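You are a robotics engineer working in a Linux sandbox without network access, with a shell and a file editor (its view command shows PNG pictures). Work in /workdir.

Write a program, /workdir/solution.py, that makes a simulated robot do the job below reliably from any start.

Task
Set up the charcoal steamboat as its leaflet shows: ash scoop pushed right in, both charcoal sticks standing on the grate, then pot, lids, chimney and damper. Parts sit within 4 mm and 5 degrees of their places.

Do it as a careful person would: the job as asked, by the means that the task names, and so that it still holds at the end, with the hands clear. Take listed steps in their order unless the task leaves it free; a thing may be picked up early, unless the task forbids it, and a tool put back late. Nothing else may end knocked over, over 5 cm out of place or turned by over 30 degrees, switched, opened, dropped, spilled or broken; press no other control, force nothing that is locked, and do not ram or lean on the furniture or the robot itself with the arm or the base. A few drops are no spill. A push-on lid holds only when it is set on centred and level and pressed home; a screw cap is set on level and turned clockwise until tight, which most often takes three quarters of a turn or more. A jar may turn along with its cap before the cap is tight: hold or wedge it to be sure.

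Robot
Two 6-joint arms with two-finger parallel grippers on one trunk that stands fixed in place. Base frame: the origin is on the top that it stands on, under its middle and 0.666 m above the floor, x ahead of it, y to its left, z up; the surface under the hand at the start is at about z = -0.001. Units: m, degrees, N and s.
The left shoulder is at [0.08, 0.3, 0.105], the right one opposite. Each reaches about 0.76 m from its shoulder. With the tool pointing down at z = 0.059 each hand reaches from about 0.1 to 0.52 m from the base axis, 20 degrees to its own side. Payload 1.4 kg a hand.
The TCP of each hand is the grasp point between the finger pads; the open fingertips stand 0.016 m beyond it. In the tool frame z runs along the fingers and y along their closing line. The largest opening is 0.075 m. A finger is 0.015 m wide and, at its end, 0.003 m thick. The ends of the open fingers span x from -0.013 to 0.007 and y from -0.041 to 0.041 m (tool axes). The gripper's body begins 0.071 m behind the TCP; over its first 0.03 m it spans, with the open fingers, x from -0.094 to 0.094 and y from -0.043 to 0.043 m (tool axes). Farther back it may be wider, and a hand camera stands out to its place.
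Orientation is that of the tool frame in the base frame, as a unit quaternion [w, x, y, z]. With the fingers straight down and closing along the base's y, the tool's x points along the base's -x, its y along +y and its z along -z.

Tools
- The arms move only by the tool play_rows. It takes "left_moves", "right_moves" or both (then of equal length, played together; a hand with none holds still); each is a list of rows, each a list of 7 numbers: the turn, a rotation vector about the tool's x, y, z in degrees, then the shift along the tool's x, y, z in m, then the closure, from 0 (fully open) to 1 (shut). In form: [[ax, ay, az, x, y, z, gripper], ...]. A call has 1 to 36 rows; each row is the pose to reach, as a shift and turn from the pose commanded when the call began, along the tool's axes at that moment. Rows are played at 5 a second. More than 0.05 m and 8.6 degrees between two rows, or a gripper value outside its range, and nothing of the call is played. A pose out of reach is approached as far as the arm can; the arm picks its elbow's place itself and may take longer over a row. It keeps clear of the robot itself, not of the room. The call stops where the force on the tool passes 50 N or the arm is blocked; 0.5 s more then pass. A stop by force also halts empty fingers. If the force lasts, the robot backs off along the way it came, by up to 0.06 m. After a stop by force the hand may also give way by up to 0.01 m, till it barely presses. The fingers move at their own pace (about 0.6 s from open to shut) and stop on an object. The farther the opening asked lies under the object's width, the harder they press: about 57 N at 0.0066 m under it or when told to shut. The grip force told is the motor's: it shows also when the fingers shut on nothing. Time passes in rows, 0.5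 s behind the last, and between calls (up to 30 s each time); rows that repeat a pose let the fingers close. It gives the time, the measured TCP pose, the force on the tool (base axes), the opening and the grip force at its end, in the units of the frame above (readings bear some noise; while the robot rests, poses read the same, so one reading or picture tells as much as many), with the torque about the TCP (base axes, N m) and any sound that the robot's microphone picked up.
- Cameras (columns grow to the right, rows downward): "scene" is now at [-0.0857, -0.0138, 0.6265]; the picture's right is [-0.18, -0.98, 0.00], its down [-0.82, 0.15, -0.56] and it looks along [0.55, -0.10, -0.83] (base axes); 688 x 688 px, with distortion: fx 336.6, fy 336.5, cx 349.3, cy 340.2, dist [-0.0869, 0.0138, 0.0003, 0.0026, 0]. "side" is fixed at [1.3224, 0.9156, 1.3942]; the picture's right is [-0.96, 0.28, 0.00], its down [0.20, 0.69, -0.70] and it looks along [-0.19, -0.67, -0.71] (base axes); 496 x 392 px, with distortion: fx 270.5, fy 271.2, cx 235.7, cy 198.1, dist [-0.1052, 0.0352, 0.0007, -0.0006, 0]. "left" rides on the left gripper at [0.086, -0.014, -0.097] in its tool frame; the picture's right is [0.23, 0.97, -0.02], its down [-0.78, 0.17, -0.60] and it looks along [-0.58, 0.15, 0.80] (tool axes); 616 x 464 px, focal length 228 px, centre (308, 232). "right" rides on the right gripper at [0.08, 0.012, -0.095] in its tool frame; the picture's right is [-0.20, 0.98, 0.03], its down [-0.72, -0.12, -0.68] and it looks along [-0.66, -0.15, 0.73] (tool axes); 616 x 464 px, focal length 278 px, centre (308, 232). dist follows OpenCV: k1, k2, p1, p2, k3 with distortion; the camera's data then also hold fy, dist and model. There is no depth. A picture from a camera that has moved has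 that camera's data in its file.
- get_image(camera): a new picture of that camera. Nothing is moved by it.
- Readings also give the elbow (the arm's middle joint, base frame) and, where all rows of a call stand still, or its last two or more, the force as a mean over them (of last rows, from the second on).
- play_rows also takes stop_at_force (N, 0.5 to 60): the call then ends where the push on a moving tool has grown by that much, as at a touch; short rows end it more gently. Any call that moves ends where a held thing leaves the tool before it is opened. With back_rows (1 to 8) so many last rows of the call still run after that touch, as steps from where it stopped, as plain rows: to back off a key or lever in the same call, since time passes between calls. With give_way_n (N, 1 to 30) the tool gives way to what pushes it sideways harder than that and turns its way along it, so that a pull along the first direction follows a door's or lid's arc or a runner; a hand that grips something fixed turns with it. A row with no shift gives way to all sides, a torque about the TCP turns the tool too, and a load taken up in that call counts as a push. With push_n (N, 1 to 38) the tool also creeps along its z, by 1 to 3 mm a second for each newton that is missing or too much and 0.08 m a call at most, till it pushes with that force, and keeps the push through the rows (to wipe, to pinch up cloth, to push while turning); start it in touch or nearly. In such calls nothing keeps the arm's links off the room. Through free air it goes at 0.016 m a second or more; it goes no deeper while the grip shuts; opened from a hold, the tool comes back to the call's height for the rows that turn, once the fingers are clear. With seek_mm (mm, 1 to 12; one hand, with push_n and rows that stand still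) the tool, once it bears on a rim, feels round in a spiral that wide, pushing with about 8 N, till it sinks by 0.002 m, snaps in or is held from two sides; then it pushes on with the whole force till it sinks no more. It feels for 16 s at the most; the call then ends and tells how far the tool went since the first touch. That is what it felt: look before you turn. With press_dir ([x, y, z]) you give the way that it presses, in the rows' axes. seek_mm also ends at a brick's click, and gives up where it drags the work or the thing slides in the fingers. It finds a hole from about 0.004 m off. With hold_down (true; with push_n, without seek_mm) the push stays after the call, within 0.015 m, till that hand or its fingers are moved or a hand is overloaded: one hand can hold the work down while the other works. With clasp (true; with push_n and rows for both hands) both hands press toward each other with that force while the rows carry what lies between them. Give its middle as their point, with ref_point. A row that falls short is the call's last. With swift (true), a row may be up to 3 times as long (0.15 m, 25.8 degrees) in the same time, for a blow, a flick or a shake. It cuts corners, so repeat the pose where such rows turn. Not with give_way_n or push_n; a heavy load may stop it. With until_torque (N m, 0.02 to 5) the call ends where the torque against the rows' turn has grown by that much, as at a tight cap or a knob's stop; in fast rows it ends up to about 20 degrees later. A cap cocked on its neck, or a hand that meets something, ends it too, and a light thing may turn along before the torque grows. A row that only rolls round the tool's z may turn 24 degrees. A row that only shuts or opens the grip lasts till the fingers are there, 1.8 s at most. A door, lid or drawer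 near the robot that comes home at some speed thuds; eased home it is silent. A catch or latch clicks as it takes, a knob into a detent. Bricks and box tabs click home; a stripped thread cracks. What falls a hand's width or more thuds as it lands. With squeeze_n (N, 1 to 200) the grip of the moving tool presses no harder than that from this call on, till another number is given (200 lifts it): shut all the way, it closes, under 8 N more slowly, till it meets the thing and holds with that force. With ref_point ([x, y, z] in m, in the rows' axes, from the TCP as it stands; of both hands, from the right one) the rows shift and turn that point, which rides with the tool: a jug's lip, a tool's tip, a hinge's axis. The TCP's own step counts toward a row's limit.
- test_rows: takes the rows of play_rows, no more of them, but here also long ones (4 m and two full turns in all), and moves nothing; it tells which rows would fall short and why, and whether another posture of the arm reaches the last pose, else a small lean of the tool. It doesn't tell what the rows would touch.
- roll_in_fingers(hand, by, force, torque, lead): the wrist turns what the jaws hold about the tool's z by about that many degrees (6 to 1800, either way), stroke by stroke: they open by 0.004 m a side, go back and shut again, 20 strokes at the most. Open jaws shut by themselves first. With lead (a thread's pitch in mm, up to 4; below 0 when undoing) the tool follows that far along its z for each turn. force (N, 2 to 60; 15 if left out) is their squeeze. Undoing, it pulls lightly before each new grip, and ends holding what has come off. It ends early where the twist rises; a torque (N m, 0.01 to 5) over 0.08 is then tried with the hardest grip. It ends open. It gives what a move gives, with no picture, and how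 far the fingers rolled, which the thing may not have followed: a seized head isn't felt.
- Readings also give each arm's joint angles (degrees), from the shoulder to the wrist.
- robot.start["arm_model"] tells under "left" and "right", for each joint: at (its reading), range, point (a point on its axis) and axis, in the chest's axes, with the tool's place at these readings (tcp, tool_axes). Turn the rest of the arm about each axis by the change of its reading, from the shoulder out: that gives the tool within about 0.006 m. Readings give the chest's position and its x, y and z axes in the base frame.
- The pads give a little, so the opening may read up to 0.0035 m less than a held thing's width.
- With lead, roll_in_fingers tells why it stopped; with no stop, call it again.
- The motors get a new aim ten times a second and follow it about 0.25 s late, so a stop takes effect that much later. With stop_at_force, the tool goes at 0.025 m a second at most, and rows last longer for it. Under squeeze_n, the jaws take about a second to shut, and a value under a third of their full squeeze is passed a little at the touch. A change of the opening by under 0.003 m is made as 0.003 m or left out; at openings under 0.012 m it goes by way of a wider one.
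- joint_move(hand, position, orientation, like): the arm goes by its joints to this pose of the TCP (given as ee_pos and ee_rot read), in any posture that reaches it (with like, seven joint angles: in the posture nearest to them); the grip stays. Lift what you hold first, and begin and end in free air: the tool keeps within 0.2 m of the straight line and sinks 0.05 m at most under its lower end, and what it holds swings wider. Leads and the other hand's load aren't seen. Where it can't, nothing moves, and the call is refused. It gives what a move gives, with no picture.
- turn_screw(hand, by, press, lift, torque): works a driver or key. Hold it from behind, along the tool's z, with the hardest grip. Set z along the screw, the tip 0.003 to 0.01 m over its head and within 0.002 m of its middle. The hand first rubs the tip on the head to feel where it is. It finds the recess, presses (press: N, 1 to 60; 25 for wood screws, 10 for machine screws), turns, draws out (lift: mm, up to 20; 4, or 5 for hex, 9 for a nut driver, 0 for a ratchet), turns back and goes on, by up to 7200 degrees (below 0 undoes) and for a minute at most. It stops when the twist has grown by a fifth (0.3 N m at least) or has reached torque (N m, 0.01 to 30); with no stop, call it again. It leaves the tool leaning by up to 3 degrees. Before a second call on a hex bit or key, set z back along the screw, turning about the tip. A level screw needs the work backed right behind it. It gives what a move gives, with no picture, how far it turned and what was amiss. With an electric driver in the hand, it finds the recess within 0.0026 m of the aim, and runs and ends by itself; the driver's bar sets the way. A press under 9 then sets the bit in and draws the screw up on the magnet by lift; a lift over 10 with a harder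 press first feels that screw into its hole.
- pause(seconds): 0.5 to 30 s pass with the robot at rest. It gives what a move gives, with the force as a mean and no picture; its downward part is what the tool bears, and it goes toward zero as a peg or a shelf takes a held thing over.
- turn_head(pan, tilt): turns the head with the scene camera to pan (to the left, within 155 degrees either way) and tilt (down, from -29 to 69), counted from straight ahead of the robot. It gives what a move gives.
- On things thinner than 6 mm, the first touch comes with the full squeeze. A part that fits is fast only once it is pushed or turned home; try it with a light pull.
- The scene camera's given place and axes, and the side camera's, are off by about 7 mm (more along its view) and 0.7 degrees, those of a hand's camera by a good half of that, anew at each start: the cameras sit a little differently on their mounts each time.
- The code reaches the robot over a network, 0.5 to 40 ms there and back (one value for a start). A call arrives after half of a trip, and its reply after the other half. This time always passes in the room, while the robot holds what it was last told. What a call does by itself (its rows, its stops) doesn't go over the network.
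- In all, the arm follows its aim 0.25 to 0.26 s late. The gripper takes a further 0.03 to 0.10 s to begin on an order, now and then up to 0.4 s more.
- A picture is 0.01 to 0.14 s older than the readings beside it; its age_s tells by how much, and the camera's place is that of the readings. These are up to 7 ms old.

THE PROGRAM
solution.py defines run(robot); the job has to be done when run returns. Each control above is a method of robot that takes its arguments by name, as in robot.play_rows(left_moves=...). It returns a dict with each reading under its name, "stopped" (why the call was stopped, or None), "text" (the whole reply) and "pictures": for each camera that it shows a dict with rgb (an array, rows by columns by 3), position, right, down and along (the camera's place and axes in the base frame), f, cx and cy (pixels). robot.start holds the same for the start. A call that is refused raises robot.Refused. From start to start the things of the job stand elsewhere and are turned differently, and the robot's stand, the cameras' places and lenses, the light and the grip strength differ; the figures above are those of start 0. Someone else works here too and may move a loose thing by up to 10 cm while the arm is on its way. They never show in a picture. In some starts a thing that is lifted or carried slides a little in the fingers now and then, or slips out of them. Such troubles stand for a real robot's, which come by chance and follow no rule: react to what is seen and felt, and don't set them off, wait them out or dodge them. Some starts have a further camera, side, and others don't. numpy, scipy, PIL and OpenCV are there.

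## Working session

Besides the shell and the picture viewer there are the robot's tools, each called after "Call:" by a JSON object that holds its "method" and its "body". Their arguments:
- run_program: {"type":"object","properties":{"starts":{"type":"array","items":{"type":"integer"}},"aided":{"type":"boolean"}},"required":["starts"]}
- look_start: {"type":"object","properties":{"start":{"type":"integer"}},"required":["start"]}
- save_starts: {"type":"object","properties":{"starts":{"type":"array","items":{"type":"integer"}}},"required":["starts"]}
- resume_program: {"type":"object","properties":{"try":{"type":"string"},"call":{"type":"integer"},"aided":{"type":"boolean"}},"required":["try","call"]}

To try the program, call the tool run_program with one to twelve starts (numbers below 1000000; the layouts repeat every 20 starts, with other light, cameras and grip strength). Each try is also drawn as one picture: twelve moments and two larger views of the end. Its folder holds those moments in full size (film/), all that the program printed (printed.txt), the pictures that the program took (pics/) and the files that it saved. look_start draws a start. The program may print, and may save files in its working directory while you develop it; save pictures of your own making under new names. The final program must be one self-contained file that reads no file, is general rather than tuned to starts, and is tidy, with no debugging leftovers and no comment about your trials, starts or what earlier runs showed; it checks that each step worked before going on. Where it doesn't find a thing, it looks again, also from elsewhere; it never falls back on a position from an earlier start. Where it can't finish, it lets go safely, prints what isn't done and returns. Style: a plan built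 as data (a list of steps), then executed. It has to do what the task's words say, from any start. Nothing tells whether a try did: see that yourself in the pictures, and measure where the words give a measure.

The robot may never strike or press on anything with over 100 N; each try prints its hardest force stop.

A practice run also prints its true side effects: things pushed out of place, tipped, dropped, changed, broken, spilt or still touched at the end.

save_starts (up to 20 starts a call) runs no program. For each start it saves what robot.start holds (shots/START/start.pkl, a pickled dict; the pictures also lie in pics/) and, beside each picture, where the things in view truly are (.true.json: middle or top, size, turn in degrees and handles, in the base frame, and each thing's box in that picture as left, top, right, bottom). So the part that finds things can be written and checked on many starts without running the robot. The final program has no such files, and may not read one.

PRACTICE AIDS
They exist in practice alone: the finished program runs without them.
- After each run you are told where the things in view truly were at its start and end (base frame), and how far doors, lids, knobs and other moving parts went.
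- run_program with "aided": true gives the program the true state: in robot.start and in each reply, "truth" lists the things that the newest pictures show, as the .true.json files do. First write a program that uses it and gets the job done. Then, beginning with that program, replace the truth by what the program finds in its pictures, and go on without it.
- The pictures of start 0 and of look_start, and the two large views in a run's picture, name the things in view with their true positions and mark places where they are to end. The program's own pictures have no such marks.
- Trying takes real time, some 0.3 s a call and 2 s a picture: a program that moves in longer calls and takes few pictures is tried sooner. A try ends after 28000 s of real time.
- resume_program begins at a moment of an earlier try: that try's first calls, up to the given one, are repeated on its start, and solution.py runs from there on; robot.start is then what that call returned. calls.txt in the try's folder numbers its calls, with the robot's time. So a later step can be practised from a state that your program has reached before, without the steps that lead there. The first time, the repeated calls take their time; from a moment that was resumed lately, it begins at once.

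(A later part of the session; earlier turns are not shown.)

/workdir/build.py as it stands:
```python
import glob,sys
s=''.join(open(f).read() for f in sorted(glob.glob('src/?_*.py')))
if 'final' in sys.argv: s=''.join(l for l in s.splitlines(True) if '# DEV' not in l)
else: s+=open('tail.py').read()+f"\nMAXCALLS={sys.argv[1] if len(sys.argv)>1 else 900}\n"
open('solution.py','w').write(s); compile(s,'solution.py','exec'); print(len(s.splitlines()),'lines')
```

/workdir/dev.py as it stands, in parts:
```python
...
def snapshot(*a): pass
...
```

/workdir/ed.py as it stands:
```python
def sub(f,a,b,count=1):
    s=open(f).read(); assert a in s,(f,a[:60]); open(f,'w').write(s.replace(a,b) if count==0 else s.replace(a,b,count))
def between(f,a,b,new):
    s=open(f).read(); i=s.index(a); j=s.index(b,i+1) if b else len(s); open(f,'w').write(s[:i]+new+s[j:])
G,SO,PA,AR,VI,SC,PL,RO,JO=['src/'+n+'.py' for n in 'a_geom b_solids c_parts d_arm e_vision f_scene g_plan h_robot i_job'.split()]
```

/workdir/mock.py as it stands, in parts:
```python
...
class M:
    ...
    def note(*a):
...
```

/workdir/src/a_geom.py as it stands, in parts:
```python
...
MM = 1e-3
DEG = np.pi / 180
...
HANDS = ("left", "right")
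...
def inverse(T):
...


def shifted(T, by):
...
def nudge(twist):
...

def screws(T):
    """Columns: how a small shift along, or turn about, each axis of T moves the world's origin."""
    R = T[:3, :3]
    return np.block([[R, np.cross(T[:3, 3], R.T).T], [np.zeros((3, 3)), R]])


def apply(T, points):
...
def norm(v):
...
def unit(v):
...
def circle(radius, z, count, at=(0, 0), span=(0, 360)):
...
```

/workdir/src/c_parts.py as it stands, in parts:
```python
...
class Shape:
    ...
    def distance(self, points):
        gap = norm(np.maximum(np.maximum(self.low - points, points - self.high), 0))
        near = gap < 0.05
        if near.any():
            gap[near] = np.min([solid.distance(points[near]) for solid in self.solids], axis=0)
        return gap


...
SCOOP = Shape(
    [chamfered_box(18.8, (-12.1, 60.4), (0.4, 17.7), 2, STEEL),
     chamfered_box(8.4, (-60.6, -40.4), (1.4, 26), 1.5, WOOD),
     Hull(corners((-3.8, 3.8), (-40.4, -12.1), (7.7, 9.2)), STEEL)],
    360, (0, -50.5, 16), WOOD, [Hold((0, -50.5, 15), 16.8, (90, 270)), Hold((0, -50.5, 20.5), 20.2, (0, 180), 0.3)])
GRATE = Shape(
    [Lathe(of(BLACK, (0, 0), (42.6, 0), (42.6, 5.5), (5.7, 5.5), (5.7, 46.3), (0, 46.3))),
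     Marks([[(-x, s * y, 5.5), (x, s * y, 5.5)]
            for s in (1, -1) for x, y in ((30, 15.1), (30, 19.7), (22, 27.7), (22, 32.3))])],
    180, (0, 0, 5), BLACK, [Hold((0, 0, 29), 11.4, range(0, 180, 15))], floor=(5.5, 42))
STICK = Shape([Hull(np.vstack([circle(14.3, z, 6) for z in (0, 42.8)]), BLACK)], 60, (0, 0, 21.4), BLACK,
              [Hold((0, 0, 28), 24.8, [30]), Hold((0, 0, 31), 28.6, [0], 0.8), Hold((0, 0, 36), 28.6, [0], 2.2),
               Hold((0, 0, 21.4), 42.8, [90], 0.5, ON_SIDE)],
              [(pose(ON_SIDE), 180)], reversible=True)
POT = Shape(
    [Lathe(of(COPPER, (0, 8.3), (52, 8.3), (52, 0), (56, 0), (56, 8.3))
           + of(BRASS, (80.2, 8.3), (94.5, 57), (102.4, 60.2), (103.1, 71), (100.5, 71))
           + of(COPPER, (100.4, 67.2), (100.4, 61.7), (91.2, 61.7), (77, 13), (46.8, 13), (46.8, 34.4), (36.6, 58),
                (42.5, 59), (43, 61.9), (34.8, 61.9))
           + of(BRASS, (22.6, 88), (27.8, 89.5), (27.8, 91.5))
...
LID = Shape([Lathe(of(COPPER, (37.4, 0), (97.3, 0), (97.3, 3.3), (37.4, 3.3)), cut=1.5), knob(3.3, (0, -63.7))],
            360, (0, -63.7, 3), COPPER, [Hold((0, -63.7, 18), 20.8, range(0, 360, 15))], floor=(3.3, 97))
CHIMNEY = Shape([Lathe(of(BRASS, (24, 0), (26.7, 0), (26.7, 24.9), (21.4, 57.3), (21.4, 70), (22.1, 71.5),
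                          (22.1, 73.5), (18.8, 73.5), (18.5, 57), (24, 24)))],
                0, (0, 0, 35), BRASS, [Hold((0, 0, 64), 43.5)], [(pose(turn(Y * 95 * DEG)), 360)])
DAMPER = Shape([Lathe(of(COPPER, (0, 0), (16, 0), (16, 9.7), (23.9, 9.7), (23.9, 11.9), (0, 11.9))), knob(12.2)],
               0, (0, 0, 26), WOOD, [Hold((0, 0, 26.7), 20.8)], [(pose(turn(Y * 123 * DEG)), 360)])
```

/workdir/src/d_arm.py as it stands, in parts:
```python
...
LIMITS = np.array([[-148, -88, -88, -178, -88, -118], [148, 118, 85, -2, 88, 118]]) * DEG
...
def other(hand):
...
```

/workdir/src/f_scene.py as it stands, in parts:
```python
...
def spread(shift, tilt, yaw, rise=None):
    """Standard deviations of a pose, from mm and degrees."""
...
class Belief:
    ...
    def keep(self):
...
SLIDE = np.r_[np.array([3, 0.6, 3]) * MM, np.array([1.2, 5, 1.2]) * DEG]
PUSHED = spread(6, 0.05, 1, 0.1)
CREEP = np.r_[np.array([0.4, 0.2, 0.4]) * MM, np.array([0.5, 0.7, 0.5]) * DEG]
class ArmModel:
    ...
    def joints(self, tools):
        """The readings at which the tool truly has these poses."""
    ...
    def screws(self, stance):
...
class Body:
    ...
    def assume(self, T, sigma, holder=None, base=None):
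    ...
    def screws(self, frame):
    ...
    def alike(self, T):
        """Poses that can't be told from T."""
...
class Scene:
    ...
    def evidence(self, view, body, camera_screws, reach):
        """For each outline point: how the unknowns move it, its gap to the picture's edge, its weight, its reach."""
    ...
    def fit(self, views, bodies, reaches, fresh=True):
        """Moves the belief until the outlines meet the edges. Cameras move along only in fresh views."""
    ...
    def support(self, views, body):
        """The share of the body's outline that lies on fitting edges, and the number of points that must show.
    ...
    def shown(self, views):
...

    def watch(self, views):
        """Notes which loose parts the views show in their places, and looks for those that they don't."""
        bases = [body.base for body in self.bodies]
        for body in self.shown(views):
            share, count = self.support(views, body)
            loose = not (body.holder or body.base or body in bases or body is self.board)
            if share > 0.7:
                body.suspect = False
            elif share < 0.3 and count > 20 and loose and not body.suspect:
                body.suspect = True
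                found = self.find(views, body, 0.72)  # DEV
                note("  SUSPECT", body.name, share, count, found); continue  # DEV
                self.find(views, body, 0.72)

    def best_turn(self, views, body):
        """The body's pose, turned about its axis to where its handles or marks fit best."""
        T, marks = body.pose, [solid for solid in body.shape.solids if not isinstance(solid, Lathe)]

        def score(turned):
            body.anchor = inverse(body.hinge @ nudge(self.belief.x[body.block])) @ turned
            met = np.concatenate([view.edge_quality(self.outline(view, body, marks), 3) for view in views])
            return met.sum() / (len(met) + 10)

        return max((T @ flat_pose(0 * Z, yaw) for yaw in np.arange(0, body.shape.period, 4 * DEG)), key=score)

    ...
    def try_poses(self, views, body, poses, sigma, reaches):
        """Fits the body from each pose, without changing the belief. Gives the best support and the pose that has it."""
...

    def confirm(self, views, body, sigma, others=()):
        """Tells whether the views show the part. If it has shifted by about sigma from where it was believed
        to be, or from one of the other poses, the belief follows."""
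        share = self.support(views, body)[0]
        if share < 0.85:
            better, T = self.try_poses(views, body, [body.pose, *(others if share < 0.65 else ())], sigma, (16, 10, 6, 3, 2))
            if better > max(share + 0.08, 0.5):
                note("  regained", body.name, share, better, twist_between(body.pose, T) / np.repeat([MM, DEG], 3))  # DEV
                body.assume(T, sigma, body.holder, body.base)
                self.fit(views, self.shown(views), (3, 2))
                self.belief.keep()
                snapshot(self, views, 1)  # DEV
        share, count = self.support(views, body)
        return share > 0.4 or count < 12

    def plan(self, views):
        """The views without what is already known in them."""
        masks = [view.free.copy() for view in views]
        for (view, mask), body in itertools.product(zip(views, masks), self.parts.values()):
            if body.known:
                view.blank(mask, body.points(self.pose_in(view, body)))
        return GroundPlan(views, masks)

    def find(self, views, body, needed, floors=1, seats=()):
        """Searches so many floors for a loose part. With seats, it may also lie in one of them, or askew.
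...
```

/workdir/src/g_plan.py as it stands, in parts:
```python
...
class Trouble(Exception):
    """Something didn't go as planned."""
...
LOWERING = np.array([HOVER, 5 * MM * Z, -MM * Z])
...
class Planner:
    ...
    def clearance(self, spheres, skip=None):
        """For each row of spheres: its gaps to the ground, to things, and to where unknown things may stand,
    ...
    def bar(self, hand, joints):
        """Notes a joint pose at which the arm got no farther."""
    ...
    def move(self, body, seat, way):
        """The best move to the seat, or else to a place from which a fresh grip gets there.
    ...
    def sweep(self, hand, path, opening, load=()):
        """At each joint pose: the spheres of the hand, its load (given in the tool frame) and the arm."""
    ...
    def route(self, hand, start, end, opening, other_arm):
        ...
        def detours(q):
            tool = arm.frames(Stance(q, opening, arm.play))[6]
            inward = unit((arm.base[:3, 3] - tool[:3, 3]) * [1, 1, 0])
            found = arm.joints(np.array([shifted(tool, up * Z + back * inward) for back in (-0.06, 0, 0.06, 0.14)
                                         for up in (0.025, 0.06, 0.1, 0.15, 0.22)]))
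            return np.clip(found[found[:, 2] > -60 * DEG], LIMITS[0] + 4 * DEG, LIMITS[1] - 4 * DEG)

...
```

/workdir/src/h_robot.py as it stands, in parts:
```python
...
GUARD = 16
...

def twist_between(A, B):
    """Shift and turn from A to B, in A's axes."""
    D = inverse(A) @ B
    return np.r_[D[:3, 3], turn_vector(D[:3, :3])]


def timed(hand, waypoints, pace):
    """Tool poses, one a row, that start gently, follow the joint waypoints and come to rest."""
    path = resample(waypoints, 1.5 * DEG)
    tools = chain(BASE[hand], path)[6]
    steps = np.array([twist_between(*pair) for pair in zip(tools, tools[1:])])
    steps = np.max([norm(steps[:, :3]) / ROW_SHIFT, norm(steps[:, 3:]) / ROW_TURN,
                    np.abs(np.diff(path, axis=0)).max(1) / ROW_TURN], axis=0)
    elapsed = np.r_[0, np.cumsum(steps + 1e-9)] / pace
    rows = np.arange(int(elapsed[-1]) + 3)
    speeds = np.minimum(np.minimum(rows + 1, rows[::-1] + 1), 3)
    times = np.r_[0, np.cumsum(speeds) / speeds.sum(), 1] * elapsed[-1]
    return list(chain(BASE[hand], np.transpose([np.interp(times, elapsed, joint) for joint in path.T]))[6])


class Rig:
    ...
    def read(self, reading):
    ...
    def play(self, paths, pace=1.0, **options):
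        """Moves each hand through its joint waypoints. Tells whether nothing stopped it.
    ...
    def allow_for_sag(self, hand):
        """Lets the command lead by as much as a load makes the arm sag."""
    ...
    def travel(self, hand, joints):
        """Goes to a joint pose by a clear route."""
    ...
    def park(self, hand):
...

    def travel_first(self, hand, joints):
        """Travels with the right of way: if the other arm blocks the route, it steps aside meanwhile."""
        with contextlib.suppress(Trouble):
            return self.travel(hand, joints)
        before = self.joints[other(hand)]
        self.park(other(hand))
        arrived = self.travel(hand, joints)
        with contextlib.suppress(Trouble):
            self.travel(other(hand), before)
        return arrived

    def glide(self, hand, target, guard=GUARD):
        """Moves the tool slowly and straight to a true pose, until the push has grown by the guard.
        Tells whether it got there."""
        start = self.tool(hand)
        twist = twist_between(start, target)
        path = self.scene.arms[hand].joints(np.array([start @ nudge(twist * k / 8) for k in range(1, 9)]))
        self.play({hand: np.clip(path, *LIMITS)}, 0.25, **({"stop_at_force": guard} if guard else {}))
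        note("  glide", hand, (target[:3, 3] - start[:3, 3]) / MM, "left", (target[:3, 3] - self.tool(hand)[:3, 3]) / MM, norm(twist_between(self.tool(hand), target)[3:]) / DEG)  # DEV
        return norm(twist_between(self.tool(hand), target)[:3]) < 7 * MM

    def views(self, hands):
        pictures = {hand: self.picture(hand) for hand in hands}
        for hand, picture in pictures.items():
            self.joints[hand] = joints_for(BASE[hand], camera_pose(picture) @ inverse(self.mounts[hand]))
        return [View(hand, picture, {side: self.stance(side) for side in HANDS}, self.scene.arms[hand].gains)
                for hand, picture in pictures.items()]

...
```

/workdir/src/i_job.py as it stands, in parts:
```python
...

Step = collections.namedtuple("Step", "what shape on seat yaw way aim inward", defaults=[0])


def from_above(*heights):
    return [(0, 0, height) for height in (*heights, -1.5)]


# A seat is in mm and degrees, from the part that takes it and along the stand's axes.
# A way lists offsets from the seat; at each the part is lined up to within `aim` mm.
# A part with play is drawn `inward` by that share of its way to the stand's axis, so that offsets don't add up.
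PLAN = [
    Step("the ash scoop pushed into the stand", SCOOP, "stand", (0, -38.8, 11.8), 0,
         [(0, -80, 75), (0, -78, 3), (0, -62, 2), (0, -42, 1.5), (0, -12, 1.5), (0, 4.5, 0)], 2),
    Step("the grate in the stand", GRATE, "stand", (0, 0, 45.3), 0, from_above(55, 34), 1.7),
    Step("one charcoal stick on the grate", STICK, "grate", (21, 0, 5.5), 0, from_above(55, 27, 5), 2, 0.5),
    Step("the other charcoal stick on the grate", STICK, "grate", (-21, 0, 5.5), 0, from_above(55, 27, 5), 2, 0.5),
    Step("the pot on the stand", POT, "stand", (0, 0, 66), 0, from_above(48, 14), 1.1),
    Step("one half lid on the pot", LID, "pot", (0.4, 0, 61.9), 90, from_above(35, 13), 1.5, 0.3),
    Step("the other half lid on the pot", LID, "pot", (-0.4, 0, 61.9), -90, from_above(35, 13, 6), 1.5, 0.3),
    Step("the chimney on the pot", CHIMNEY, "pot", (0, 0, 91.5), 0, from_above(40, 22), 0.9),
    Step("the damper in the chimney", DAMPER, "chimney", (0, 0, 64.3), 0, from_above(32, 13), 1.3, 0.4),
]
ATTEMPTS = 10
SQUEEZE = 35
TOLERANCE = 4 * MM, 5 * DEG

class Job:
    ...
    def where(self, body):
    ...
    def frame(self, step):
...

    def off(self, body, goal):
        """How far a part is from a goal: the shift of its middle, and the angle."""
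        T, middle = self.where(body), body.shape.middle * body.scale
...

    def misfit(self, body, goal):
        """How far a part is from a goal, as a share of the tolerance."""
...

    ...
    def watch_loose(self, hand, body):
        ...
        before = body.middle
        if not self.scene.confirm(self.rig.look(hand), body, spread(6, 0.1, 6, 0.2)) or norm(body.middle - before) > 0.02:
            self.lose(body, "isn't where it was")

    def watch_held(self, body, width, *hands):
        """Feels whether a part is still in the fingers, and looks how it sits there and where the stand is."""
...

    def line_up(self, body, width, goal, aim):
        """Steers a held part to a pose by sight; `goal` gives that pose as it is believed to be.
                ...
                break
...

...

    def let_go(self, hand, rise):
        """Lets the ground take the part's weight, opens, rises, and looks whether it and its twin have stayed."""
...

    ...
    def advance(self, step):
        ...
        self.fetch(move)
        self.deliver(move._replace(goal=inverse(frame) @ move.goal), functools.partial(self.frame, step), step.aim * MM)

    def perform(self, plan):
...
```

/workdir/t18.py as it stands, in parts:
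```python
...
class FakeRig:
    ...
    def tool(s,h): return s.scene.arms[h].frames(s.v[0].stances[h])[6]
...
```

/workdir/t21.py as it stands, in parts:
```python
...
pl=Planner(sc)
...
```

```bash
cd /workdir && cp -r src old/src_015 && cat > e1.py <<'E'
from ed import *
between(JO,'Step = collections','ATTEMPTS =','''Step = collections.namedtuple("Step", "what shape on seat yaw way aim inward", defaults=[0])


def from_above(*heights):
    return [(0, 0, height) for height in (*heights, -1.5)]


# A seat is in mm and degrees, from the part that takes it and along the stand's axes.
# A way lists offsets from the seat; between its first and its last, the part is lined up to within `aim` mm.
# A part with play is drawn `inward` by that share of its way to the stand's axis, so that offsets don't add up.
PLAN = [
    Step("the ash scoop pushed into the stand", SCOOP, "stand", (0, -38.8, 11.8), 0,
         [(0, -80, 75), (0, -78, 3), (0, -65, 2), (0, -54, 1.5), (0, -35, 1.5), (0, -12, 1.5), (0, 4.5, 0)],
         (1.4, 1.1, 2.5, 2, 2)),
    Step("the grate in the stand", GRATE, "stand", (0, 0, 45.3), 0, from_above(55, 34), 1.7),
    Step("one charcoal stick on the grate", STICK, "grate", (21, 0, 5.5), 0, from_above(55, 27, 5), 2, 0.5),
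    Step("the other charcoal stick on the grate", STICK, "grate", (-21, 0, 5.5), 0, from_above(55, 27, 5), 2, 0.5),
    Step("the pot on the stand", POT, "stand", (0, 0, 66), 0, from_above(48, 14), (2, 1.1)),
    Step("one half lid on the pot", LID, "pot", (0.4, 0, 61.9), 90, from_above(35, 13), (2, 1.5), 0.3),
    Step("the other half lid on the pot", LID, "pot", (-0.4, 0, 61.9), -90, from_above(35, 13, 6), (2, 1.5, 1.5), 0.3),
    Step("the chimney on the pot", CHIMNEY, "pot", (0, 0, 91.5), 0, from_above(40, 22), (1.5, 0.9)),
    Step("the damper in the chimney", DAMPER, "chimney", (0, 0, 64.3), 0, from_above(32, 13), (2, 1.3), 0.4),
]
SWAYS = 0, 1.5 * MM, 2.5 * MM
''')
between(JO,'    def off(self','    def misfit','''    def off(self, body, goal, forward=0 * Z):
        """How far a part is from a goal: the shift of its middle or of its forward end, and the angle."""
        T, shape = self.where(body), body.shape
        point = (shape.middle + (shape.high - shape.middle) * (forward @ T[:3, :3])) * body.scale
        goal = max(body.alike(goal), key=lambda alike: np.trace(alike[:3, :3].T @ T[:3, :3]))
        turned = twist_between(T, goal)[3:]
        return apply(T, point) - apply(goal, point), norm(turned if shape.period else turned[:2])

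''')
between(JO,'    def line_up','    def let_go','''    def line_up(self, move, goal, aim, sway, hemmed_in):
        """Steers a held part to a pose by sight; `goal` gives that pose as it is believed to be.
        Tells whether the part got there without catching on anything."""
        body, forward = move.body, unit(move.way[-1] - move.way[-2])
        for _ in range(4):
            arrived = self.rig.glide(move.hand, goal() @ inverse(body.pose), sway=sway * hemmed_in)
            self.watch_held(body, move.width, *HANDS)
            shift, angle = self.off(body, goal(), forward)
            note("line up", shift / MM, angle / DEG)  # DEV
            lag = -shift @ forward
            caught = hemmed_in and (lag > 3.3 * MM or norm(shift) > 8 * MM or angle > 8 * DEG)
            if caught or not arrived or self.stand.suspect or norm(shift) > 0.025:
                return False
            if norm(shift + 0.55 * lag * forward) < aim and angle < 1.5 * DEG:
                break
        return True

    def lead_in(self, move, goal, aims, sway):
        """Follows the way from its first offset to its last. Tells whether the part has gone home;
        if it hasn't, it is drawn back as it came."""
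        rig, body, hand, trail = self.rig, move.body, move.hand, []
        for offset, aim in zip(move.way[1:-1], np.broadcast_to(aims, len(move.way) - 2)):
            trail.append(rig.tool(hand))
            if not self.line_up(move, functools.partial(goal, offset), aim, sway, len(trail) > 1):
                break
        else:
            trail.append(rig.tool(hand))
            rig.glide(hand, goal(move.way[-1]) @ inverse(body.pose), sway=sway)
            self.watch_held(body, move.width, *HANDS)
            note("sits?", body.name, self.off(body, goal())[0] / MM, self.off(body, goal())[1] / DEG)  # DEV
            if self.misfit(body, goal()) < self.allowance:
                return True
        note("RETREAT")  # DEV
        for T in reversed(trail):
            rig.glide(hand, T)
        return False

    def deliver(self, move, frame=pose, aims=3 * MM):
        """Brings the held part along its way to the goal, which stays fixed to the frame, and lets go of it."""
        rig, body, hand = self.rig, move.body, move.hand

        def goal(offset=0 * Z):
            return shifted(frame() @ move.goal, offset)

        start = goal(move.way[0])
        arrived = rig.travel_first(hand, self.scene.arms[hand].joints(start @ inverse(body.pose)))
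        for sway in SWAYS:
            self.watch_held(body, move.width, *HANDS)
            if not arrived:
                raise Trouble(f"the {hand} arm was stopped on its way")
            if self.stand.suspect or norm(twist_between(start, goal(move.way[0]))[:3]) > 0.025:
                raise Trouble("the stand isn't where it was")
            rig.allow_for_sag(hand)
            if norm(self.off(body, goal(move.way[0]))[0][:2]) > 3 * MM:
                rig.glide(hand, goal(move.way[0]) @ inverse(body.pose))
            if self.lead_in(move, goal, aims, sway):
                return self.let_go(hand, move.way[0] * Z)
        raise Trouble(f"the {body.name} doesn't go home")

''')
sub(JO,"functools.partial(self.frame, step), step.aim * MM)","functools.partial(self.frame, step),\n                     np.multiply(step.aim, MM))")
between(RO,'    def glide','    def views','''    def glide(self, hand, target, guard=GUARD, sway=0):
        """Moves the tool slowly and straight to a true pose, until the push has grown by the guard.
        With a sway, it wiggles by that much across its way. Tells whether it got there."""
        start = self.tool(hand)
        twist, way = twist_between(start, target), target[:3, 3] - start[:3, 3]
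        count = 8 + (int(norm(way) / MM) if sway else 0)
        wiggle = circle(sway * (norm(way) > 5 * MM), 0, count, span=(0, 140 * count))
        wiggle -= np.outer(wiggle @ unit(way), unit(way))
        wiggle[-3:] = 0
        tools = [shifted(start @ nudge(twist * k / count), aside) for k, aside in enumerate(wiggle, 1)]
        path = self.scene.arms[hand].joints(np.array(tools))
        self.play({hand: np.clip(path, *LIMITS)}, 0.06 if sway else 0.25, **({"stop_at_force": guard} if guard else {}))
        note("  glide", hand, (target[:3, 3] - start[:3, 3]) / MM, "left", (target[:3, 3] - self.tool(hand)[:3, 3]) / MM, norm(twist_between(self.tool(hand), target)[3:]) / DEG)  # DEV
        return norm(twist_between(self.tool(hand), target)[:3]) < 7 * MM

''')
between(RO,'    def travel_first','    def glide','''    def travel_first(self, hand, joints):
        """Travels with the right of way: if the other arm blocks the route, it steps aside meanwhile."""
        with contextlib.suppress(Trouble):
            return self.travel(hand, joints)
        before = self.joints[other(hand)]
        try:
            self.park(other(hand))
            arrived = self.travel(hand, joints)
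        except Trouble:
            self.planner.bar(hand, joints)
            raise
        with contextlib.suppress(Trouble):
            self.travel(other(hand), before)
        return arrived

''')
sub(PL,'''            return np.clip(found[found[:, 2] > -60 * DEG], LIMITS[0] + 4 * DEG, LIMITS[1] - 4 * DEG)''','''            reared = q - np.outer((8, 18, 32, 50), (0, DEG, 0, 0, 0, 0))
            return np.clip([*found[found[:, 2] > -60 * DEG], *reared], LIMITS[0] + 4 * DEG, LIMITS[1] - 4 * DEG)''')
sub(SC,"PUSHED = spread(6, 0.05, 1, 0.1)","PUSHED = spread(6, 0.05, 1.5, 0.1)\nNUDGED = spread(6, 0.1, 6, 0.2)")
sub(JO,"body, spread(6, 0.1, 6, 0.2))","body, NUDGED)")
between(SC,'    def watch','    def best_turn','''    def watch(self, views):
        """Notes which loose parts the views show in their places, and looks for those that they don't."""
        bases, stand = [body.base for body in self.bodies], self.parts["stand"]
        for body in self.shown(views):
            share, count = self.support(views, body)
            loose = not (body.holder or body.base or body in bases or body is self.board)
            if share > 0.7:
                body.suspect = False
            elif share < 0.3 and count > 20 and loose and not body.suspect:
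                body.suspect = not self.confirm(views, body, PUSHED if body is stand else NUDGED)
                note("  SUSPECT", body.name, share, count, body.suspect)  # DEV
                if body.suspect and body is not stand:
                    self.find(views, body, 0.72)

''')
between(SC,'    def confirm','    def plan','''    def confirm(self, views, body, sigma, others=()):
        """Tells whether the views show the part. If it has shifted by about sigma from where it was believed
        to be, or from one of the other poses, the belief follows. A greater shift needs better evidence."""
        share = self.support(views, body)[0]
        if share < 0.85:
            better, T = self.try_poses(views, body, [body.pose, *(others if share < 0.65 else ())], sigma, (16, 10, 6, 3, 2))
            if better and better > max(share, 0.42) + 0.05 + 0.03 * min(norm(twist_between(body.pose, T) / sigma), 5):
                note("  regained", body.name, share, better, twist_between(body.pose, T) / np.repeat([MM, DEG], 3))  # DEV
                body.assume(T, sigma, body.holder, body.base)
                self.fit(views, self.shown(views), (3, 2))
                self.belief.keep()
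                snapshot(self, views, 1)  # DEV
        share, count = self.support(views, body)
        return share > 0.4 or count < 12

''')
s=open(RO).read(); i=s.index('def twist_between'); j=s.index('def timed'); f=s[i:j]; open(RO,'w').write(s[:i]+s[j:])
sub(G,'def screws(T)',f+'def screws(T)')
E
python e1.py; grep -h "regained" runs/01[45]_start*/notes.txt | cut -c1-120 | awk '{$1="";$2="";print}' | head -80
```

```text
  regained first lid 0.7 0.8 [-1.3 -0. -0.4 -0.4 -0.6 0.2]
  regained pot 0.5 0.6 [-0.9 0.6 -0.8 0.4 0.8 -2.4]
  regained stand 0.5 0.6 [-1.2 1.2 -0. -0. -0. -0. ]
  regained first lid 0.7 0.9 [-1.5 -0.4 0.9 0.3 -1.2 1.1]
  regained stand 0.5 0.6 [-0.7 0.8 -0. -0. 0. -0. ]
  regained second lid 0.5 0.6 [ 2.9 -1.8 -2.9 -1.5 0.4 -4.3]
  regained stand 0.7 0.8 [ 1.8 1. -0. -0. 0. -0. ]
  regained first stick 0.6 0.7 [ 1.3 1.3 1.1 8.3 -7.9 -2.5]
  regained second stick 0.7 0.8 [-5.4 1.6 3.4 -0.2 -7.7 1.3]
  regained second stick 0.5 0.8 [ 4.8 -2.6 -3.3 -1. 2.5 -5. ]
  regained first lid 0.7 0.8 [-3.1 -1.7 1.5 -0. 0.2 -1. ]
  regained first lid 0.7 0.8 [-1.1 -0.9 1.1 0.9 -0.2 -2.3]
  regained first lid 0.8 0.9 [1.7 0.5 0.3 0.5 0.4 0.8]
  regained stand 0.6 0.6 [ 0.5 1.3 -0. 0. -0. 0.7]
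  regained stand 0.5 0.6 [ 0.9 1.9 -0. 0. 0. 0.8]
  regained stand 0.6 0.7 [-1.6 -0.5 0. -0. 0. -0. ]
  regained second lid 0.8 0.9 [-1.8 1.5 -0.1 -0.3 -0.8 -1.4]
  regained second stick 0.4 0.5 [ 10.1 -0.1 -0.2 -0.2 -19.1 -0.1]
  regained second stick 0.5 0.8 [-8.6 0.1 1.2 0.3 18. 0.2]
  regained second stick 0.4 0.5 [-3.6 -0. -3.5 0.3 21.2 0. ]
  regained second stick 0.5 0.9 [ 1.9 -0.2 -0.4 -0.3 -18.8 -0.2]
  regained second stick 0.5 0.6 [ 6.5 -0.1 -4.4 0.1 7.3 0. ]
  regained stand 0.6 0.7 [-1.1 -0.5 -0. -0. 0. 0. ]
  regained damper 0.8 0.9 [ 0.5 0.1 -0.8 0.6 -1.2 0.1]
```

```bash
cd /workdir && python - <<'E'
from ed import *
sub(RO,"span=(0, 140 * count)","span=(0, 80 * count)")
sub(RO,"0.06 if sway else 0.25","0.04 if sway else 0.25")
E
python t21.py | sed -n 20,32p; python build.py 700 && timeout 550 python mock.py 28 24 2>&1 | tail -8
```

```text
target [-49.79  42.23 -32.97 -15.61 -18.06 -66.2 ]
[[115.11  51.74  31.73]
 [ 49.66  15.85  21.85]] [ 86.8 187.6] [217.    49.46] 0.0747
the left arm has no clear way
[[115.17  52.34  32.65]
 [ 49.66  15.85  21.85]] [ 87.66 187.6 ] [216.94  49.46] 0.0747
the left arm has no clear way
[[115.11  51.74  31.73]
 [ 49.66  15.85  21.85]] [ 86.8 187.6] [462.78 177.63] 0.0747
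the left arm has no clear way
[[115.17  52.34  32.65]
 [ 49.66  15.85  21.85]] [ 87.66 187.6 ] [462.88 177.63] 0.0747
the left arm has no clear way
1907 lines
ValueError: operands could not be broadcast together with remapped shapes [original->remapped]: (5,)  and requested shape (1,)
 28s sim 2s
    it = np.nditer(
        (array,), flags=['multi_index', 'refs_ok', 'zerosize_ok'] + extras,
        op_flags=['readonly'], itershape=shape, order='C')
ValueError: operands could not be broadcast together with remapped shapes [original->remapped]: (2,)  and requested shape (1,)
 146s sim 10s
```

```bash
cd /workdir && python - <<'E'
from ed import *
sub(JO,'''        self.deliver(move._replace(goal=inverse(frame) @ move.goal), functools.partial(self.frame, step),
                     np.multiply(step.aim, MM))''','''        if move.way is LOWERING:
            self.deliver(move)
        else:
            self.deliver(move._replace(goal=inverse(frame) @ move.goal), functools.partial(self.frame, step), step.aim)''')
sub(JO,"frame=pose, aims=3 * MM)","frame=pose, aims=3)")
sub(JO,"np.broadcast_to(aims, len(move.way) - 2))","np.broadcast_to(aims, len(move.way) - 2) * MM)")
E
cat >> t21.py <<'E'
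print()
for a in (0,2,4,8,12,18,25,32,40,50):
    qq=q-np.array([0,a,0,0,0,0])*DEG; sp=pl.sweep('left',np.array([qq]),.075)
    g=pl.clearance(sp[0][:,None])[1]; k=g.argmin();u=pl.clearance(sp[0][:,None])[2].argmin()
    print(a,np.array(pl.clearance(sp)).T/MM,k,sp[0,k]/MM,u,sp[0,u]/MM,sp[0,0]/MM)
print(sc.board.pose,sc.board.scale)
E
python t21.py | tail -15
```

```text
0 [[49.66 15.85 21.73]] 182 [100.65 250.26 147.39  45.  ] 143 [268.1  -93.14 150.4   12.  ] [379.41 -82.68  51.33   1.7 ]
2 [[63.9 17.6 16.8]] 182 [ 99.46 251.66 149.    45.  ] 177 [215.45 111.89 350.32  42.  ] [380.1  -83.73  68.16   1.7 ]
4 [[78.19 19.41 16.72]] 182 [ 98.22 253.09 150.55  45.  ] 177 [209.57 118.74 358.08  42.  ] [380.42 -84.34  85.02   1.7 ]
8 [[106.79   8.22  30.13]] 184 [130.42 213.93 233.59  45.  ] 178 [228.96  95.65 371.55  42.  ] [379.9  -84.19 118.75   1.7 ]
12 [[112.07  17.31  44.57]] 184 [124.01 221.41 239.81  45.  ] 177 [184.41 148.08 385.84  42.  ] [377.87 -82.25 152.37   1.7 ]
18 [[115.44  17.73  59.35]] 183 [101.33 248.7  203.62  45.  ] 143 [242.95 -65.15 276.65  12.  ] [372.   -76.   202.23   1.7 ]
25 [[118.49  31.72  44.64]] 183 [ 92.55 258.99 208.75  45.  ] 143 [226.5  -46.32 321.58  12.  ] [360.95 -63.72 258.88   1.7 ]
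32 [[120.54  45.79  45.25]] 183 [ 83.45 269.7  212.2   45.  ] 142 [215.47 -14.49 356.65  12.  ] [345.54 -46.25 313.1    1.7 ]
40 [[121.63  58.98  58.34]] 182 [ 71.9  283.98 165.54  45.  ] 132 [229.2   32.63 366.78   9.  ] [322.87 -20.26 371.06   1.7 ]
50 [[121.07  70.87  77.86]] 182 [ 64.03 293.28 164.97  45.  ] 72 [237.24  39.95 379.01   1.7 ] [287.63  20.48 435.83   1.7 ]
[[ 0.08  1.   -0.    0.4 ]
 [-1.    0.08  0.    0.07]
 [ 0.    0.    1.   -0.  ]
 [ 0.    0.    0.    1.  ]] [1.1  1.05 0.87]
```

```bash
cd /workdir && sed -i 's/near = gap < 0.05/near = gap < 0.08/' src/c_parts.py && python t21.py | sed -n 20,32p; python build.py 700 && timeout 570 python mock.py 28 24 2>&1 | tail -8
```

```text
target [-49.79  42.23 -32.97 -15.61 -18.06 -66.2 ]
[[115.11  64.86  31.73]
 [ 49.66  25.67  21.85]] [ 86.8 187.6] [217.    49.46] 0.0747
[[ 14.99 -25.11  15.13 -19.82  -0.26  -0.29]
 [-17.4   -9.44  -8.92 -17.71  -9.16 -33.24]
 [-49.77  43.4  -40.7   -9.03 -18.07 -66.23]
 [-49.79  42.23 -32.97 -15.61 -18.06 -66.2 ]]
[[115.17  64.92  32.65]
 [ 49.66  25.67  21.85]] [ 87.66 187.6 ] [216.94  49.46] 0.0747
[[ 15.   -25.    15.   -20.     0.     0.  ]
 [-17.4   -9.38  -8.98 -17.8   -9.03 -33.1 ]
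 [-49.77  43.4  -40.7   -9.03 -18.07 -66.23]
 [-49.79  42.23 -32.97 -15.61 -18.06 -66.2 ]]
1909 lines
ValueError: operands could not be broadcast together with remapped shapes [original->remapped]: (2,)  and requested shape (1,)
 146s sim 13s
    it = np.nditer(
        (array,), flags=['multi_index', 'refs_ok', 'zerosize_ok'] + extras,
        op_flags=['readonly'], itershape=shape, order='C')
ValueError: operands could not be broadcast together with remapped shapes [original->remapped]: (2,)  and requested shape (1,)
 189s sim 13s
```

```bash
cd /workdir && python - <<'E'
from ed import *
sub(JO,"(2, 1.1))","1.1)"); sub(JO,"(2, 1.5), 0.3","1.5, 0.3"); sub(JO,"(2, 1.5, 1.5), 0.3","1.5, 0.3"); sub(JO,"(1.5, 0.9))","0.9)"); sub(JO,"(2, 1.3), 0.4","1.3, 0.4")
E
python build.py 700 && timeout 570 python mock.py 28 24 2>&1 | tail -8
```

```text
1909 lines
== 24 sc:r30/2v1 gr:l20/0v1 st:l20/2v1 st:l65/4v2 po:l30/0v2 li:r20/0v1 li:r20/0v3 ch:r40/1v1 da:r50/4v0 271s sim 23s
== 28 sc:r20/3v3 sc:r20/1v2 gr:l20/0v1 st:l20/2v1 st:l20/1v1 po:l30/0v2 li:r30/1v1 li:r-10/3v7 li:r50/1v4 ch:r40/1v4 da:l40/2v0 372s sim 29s
```

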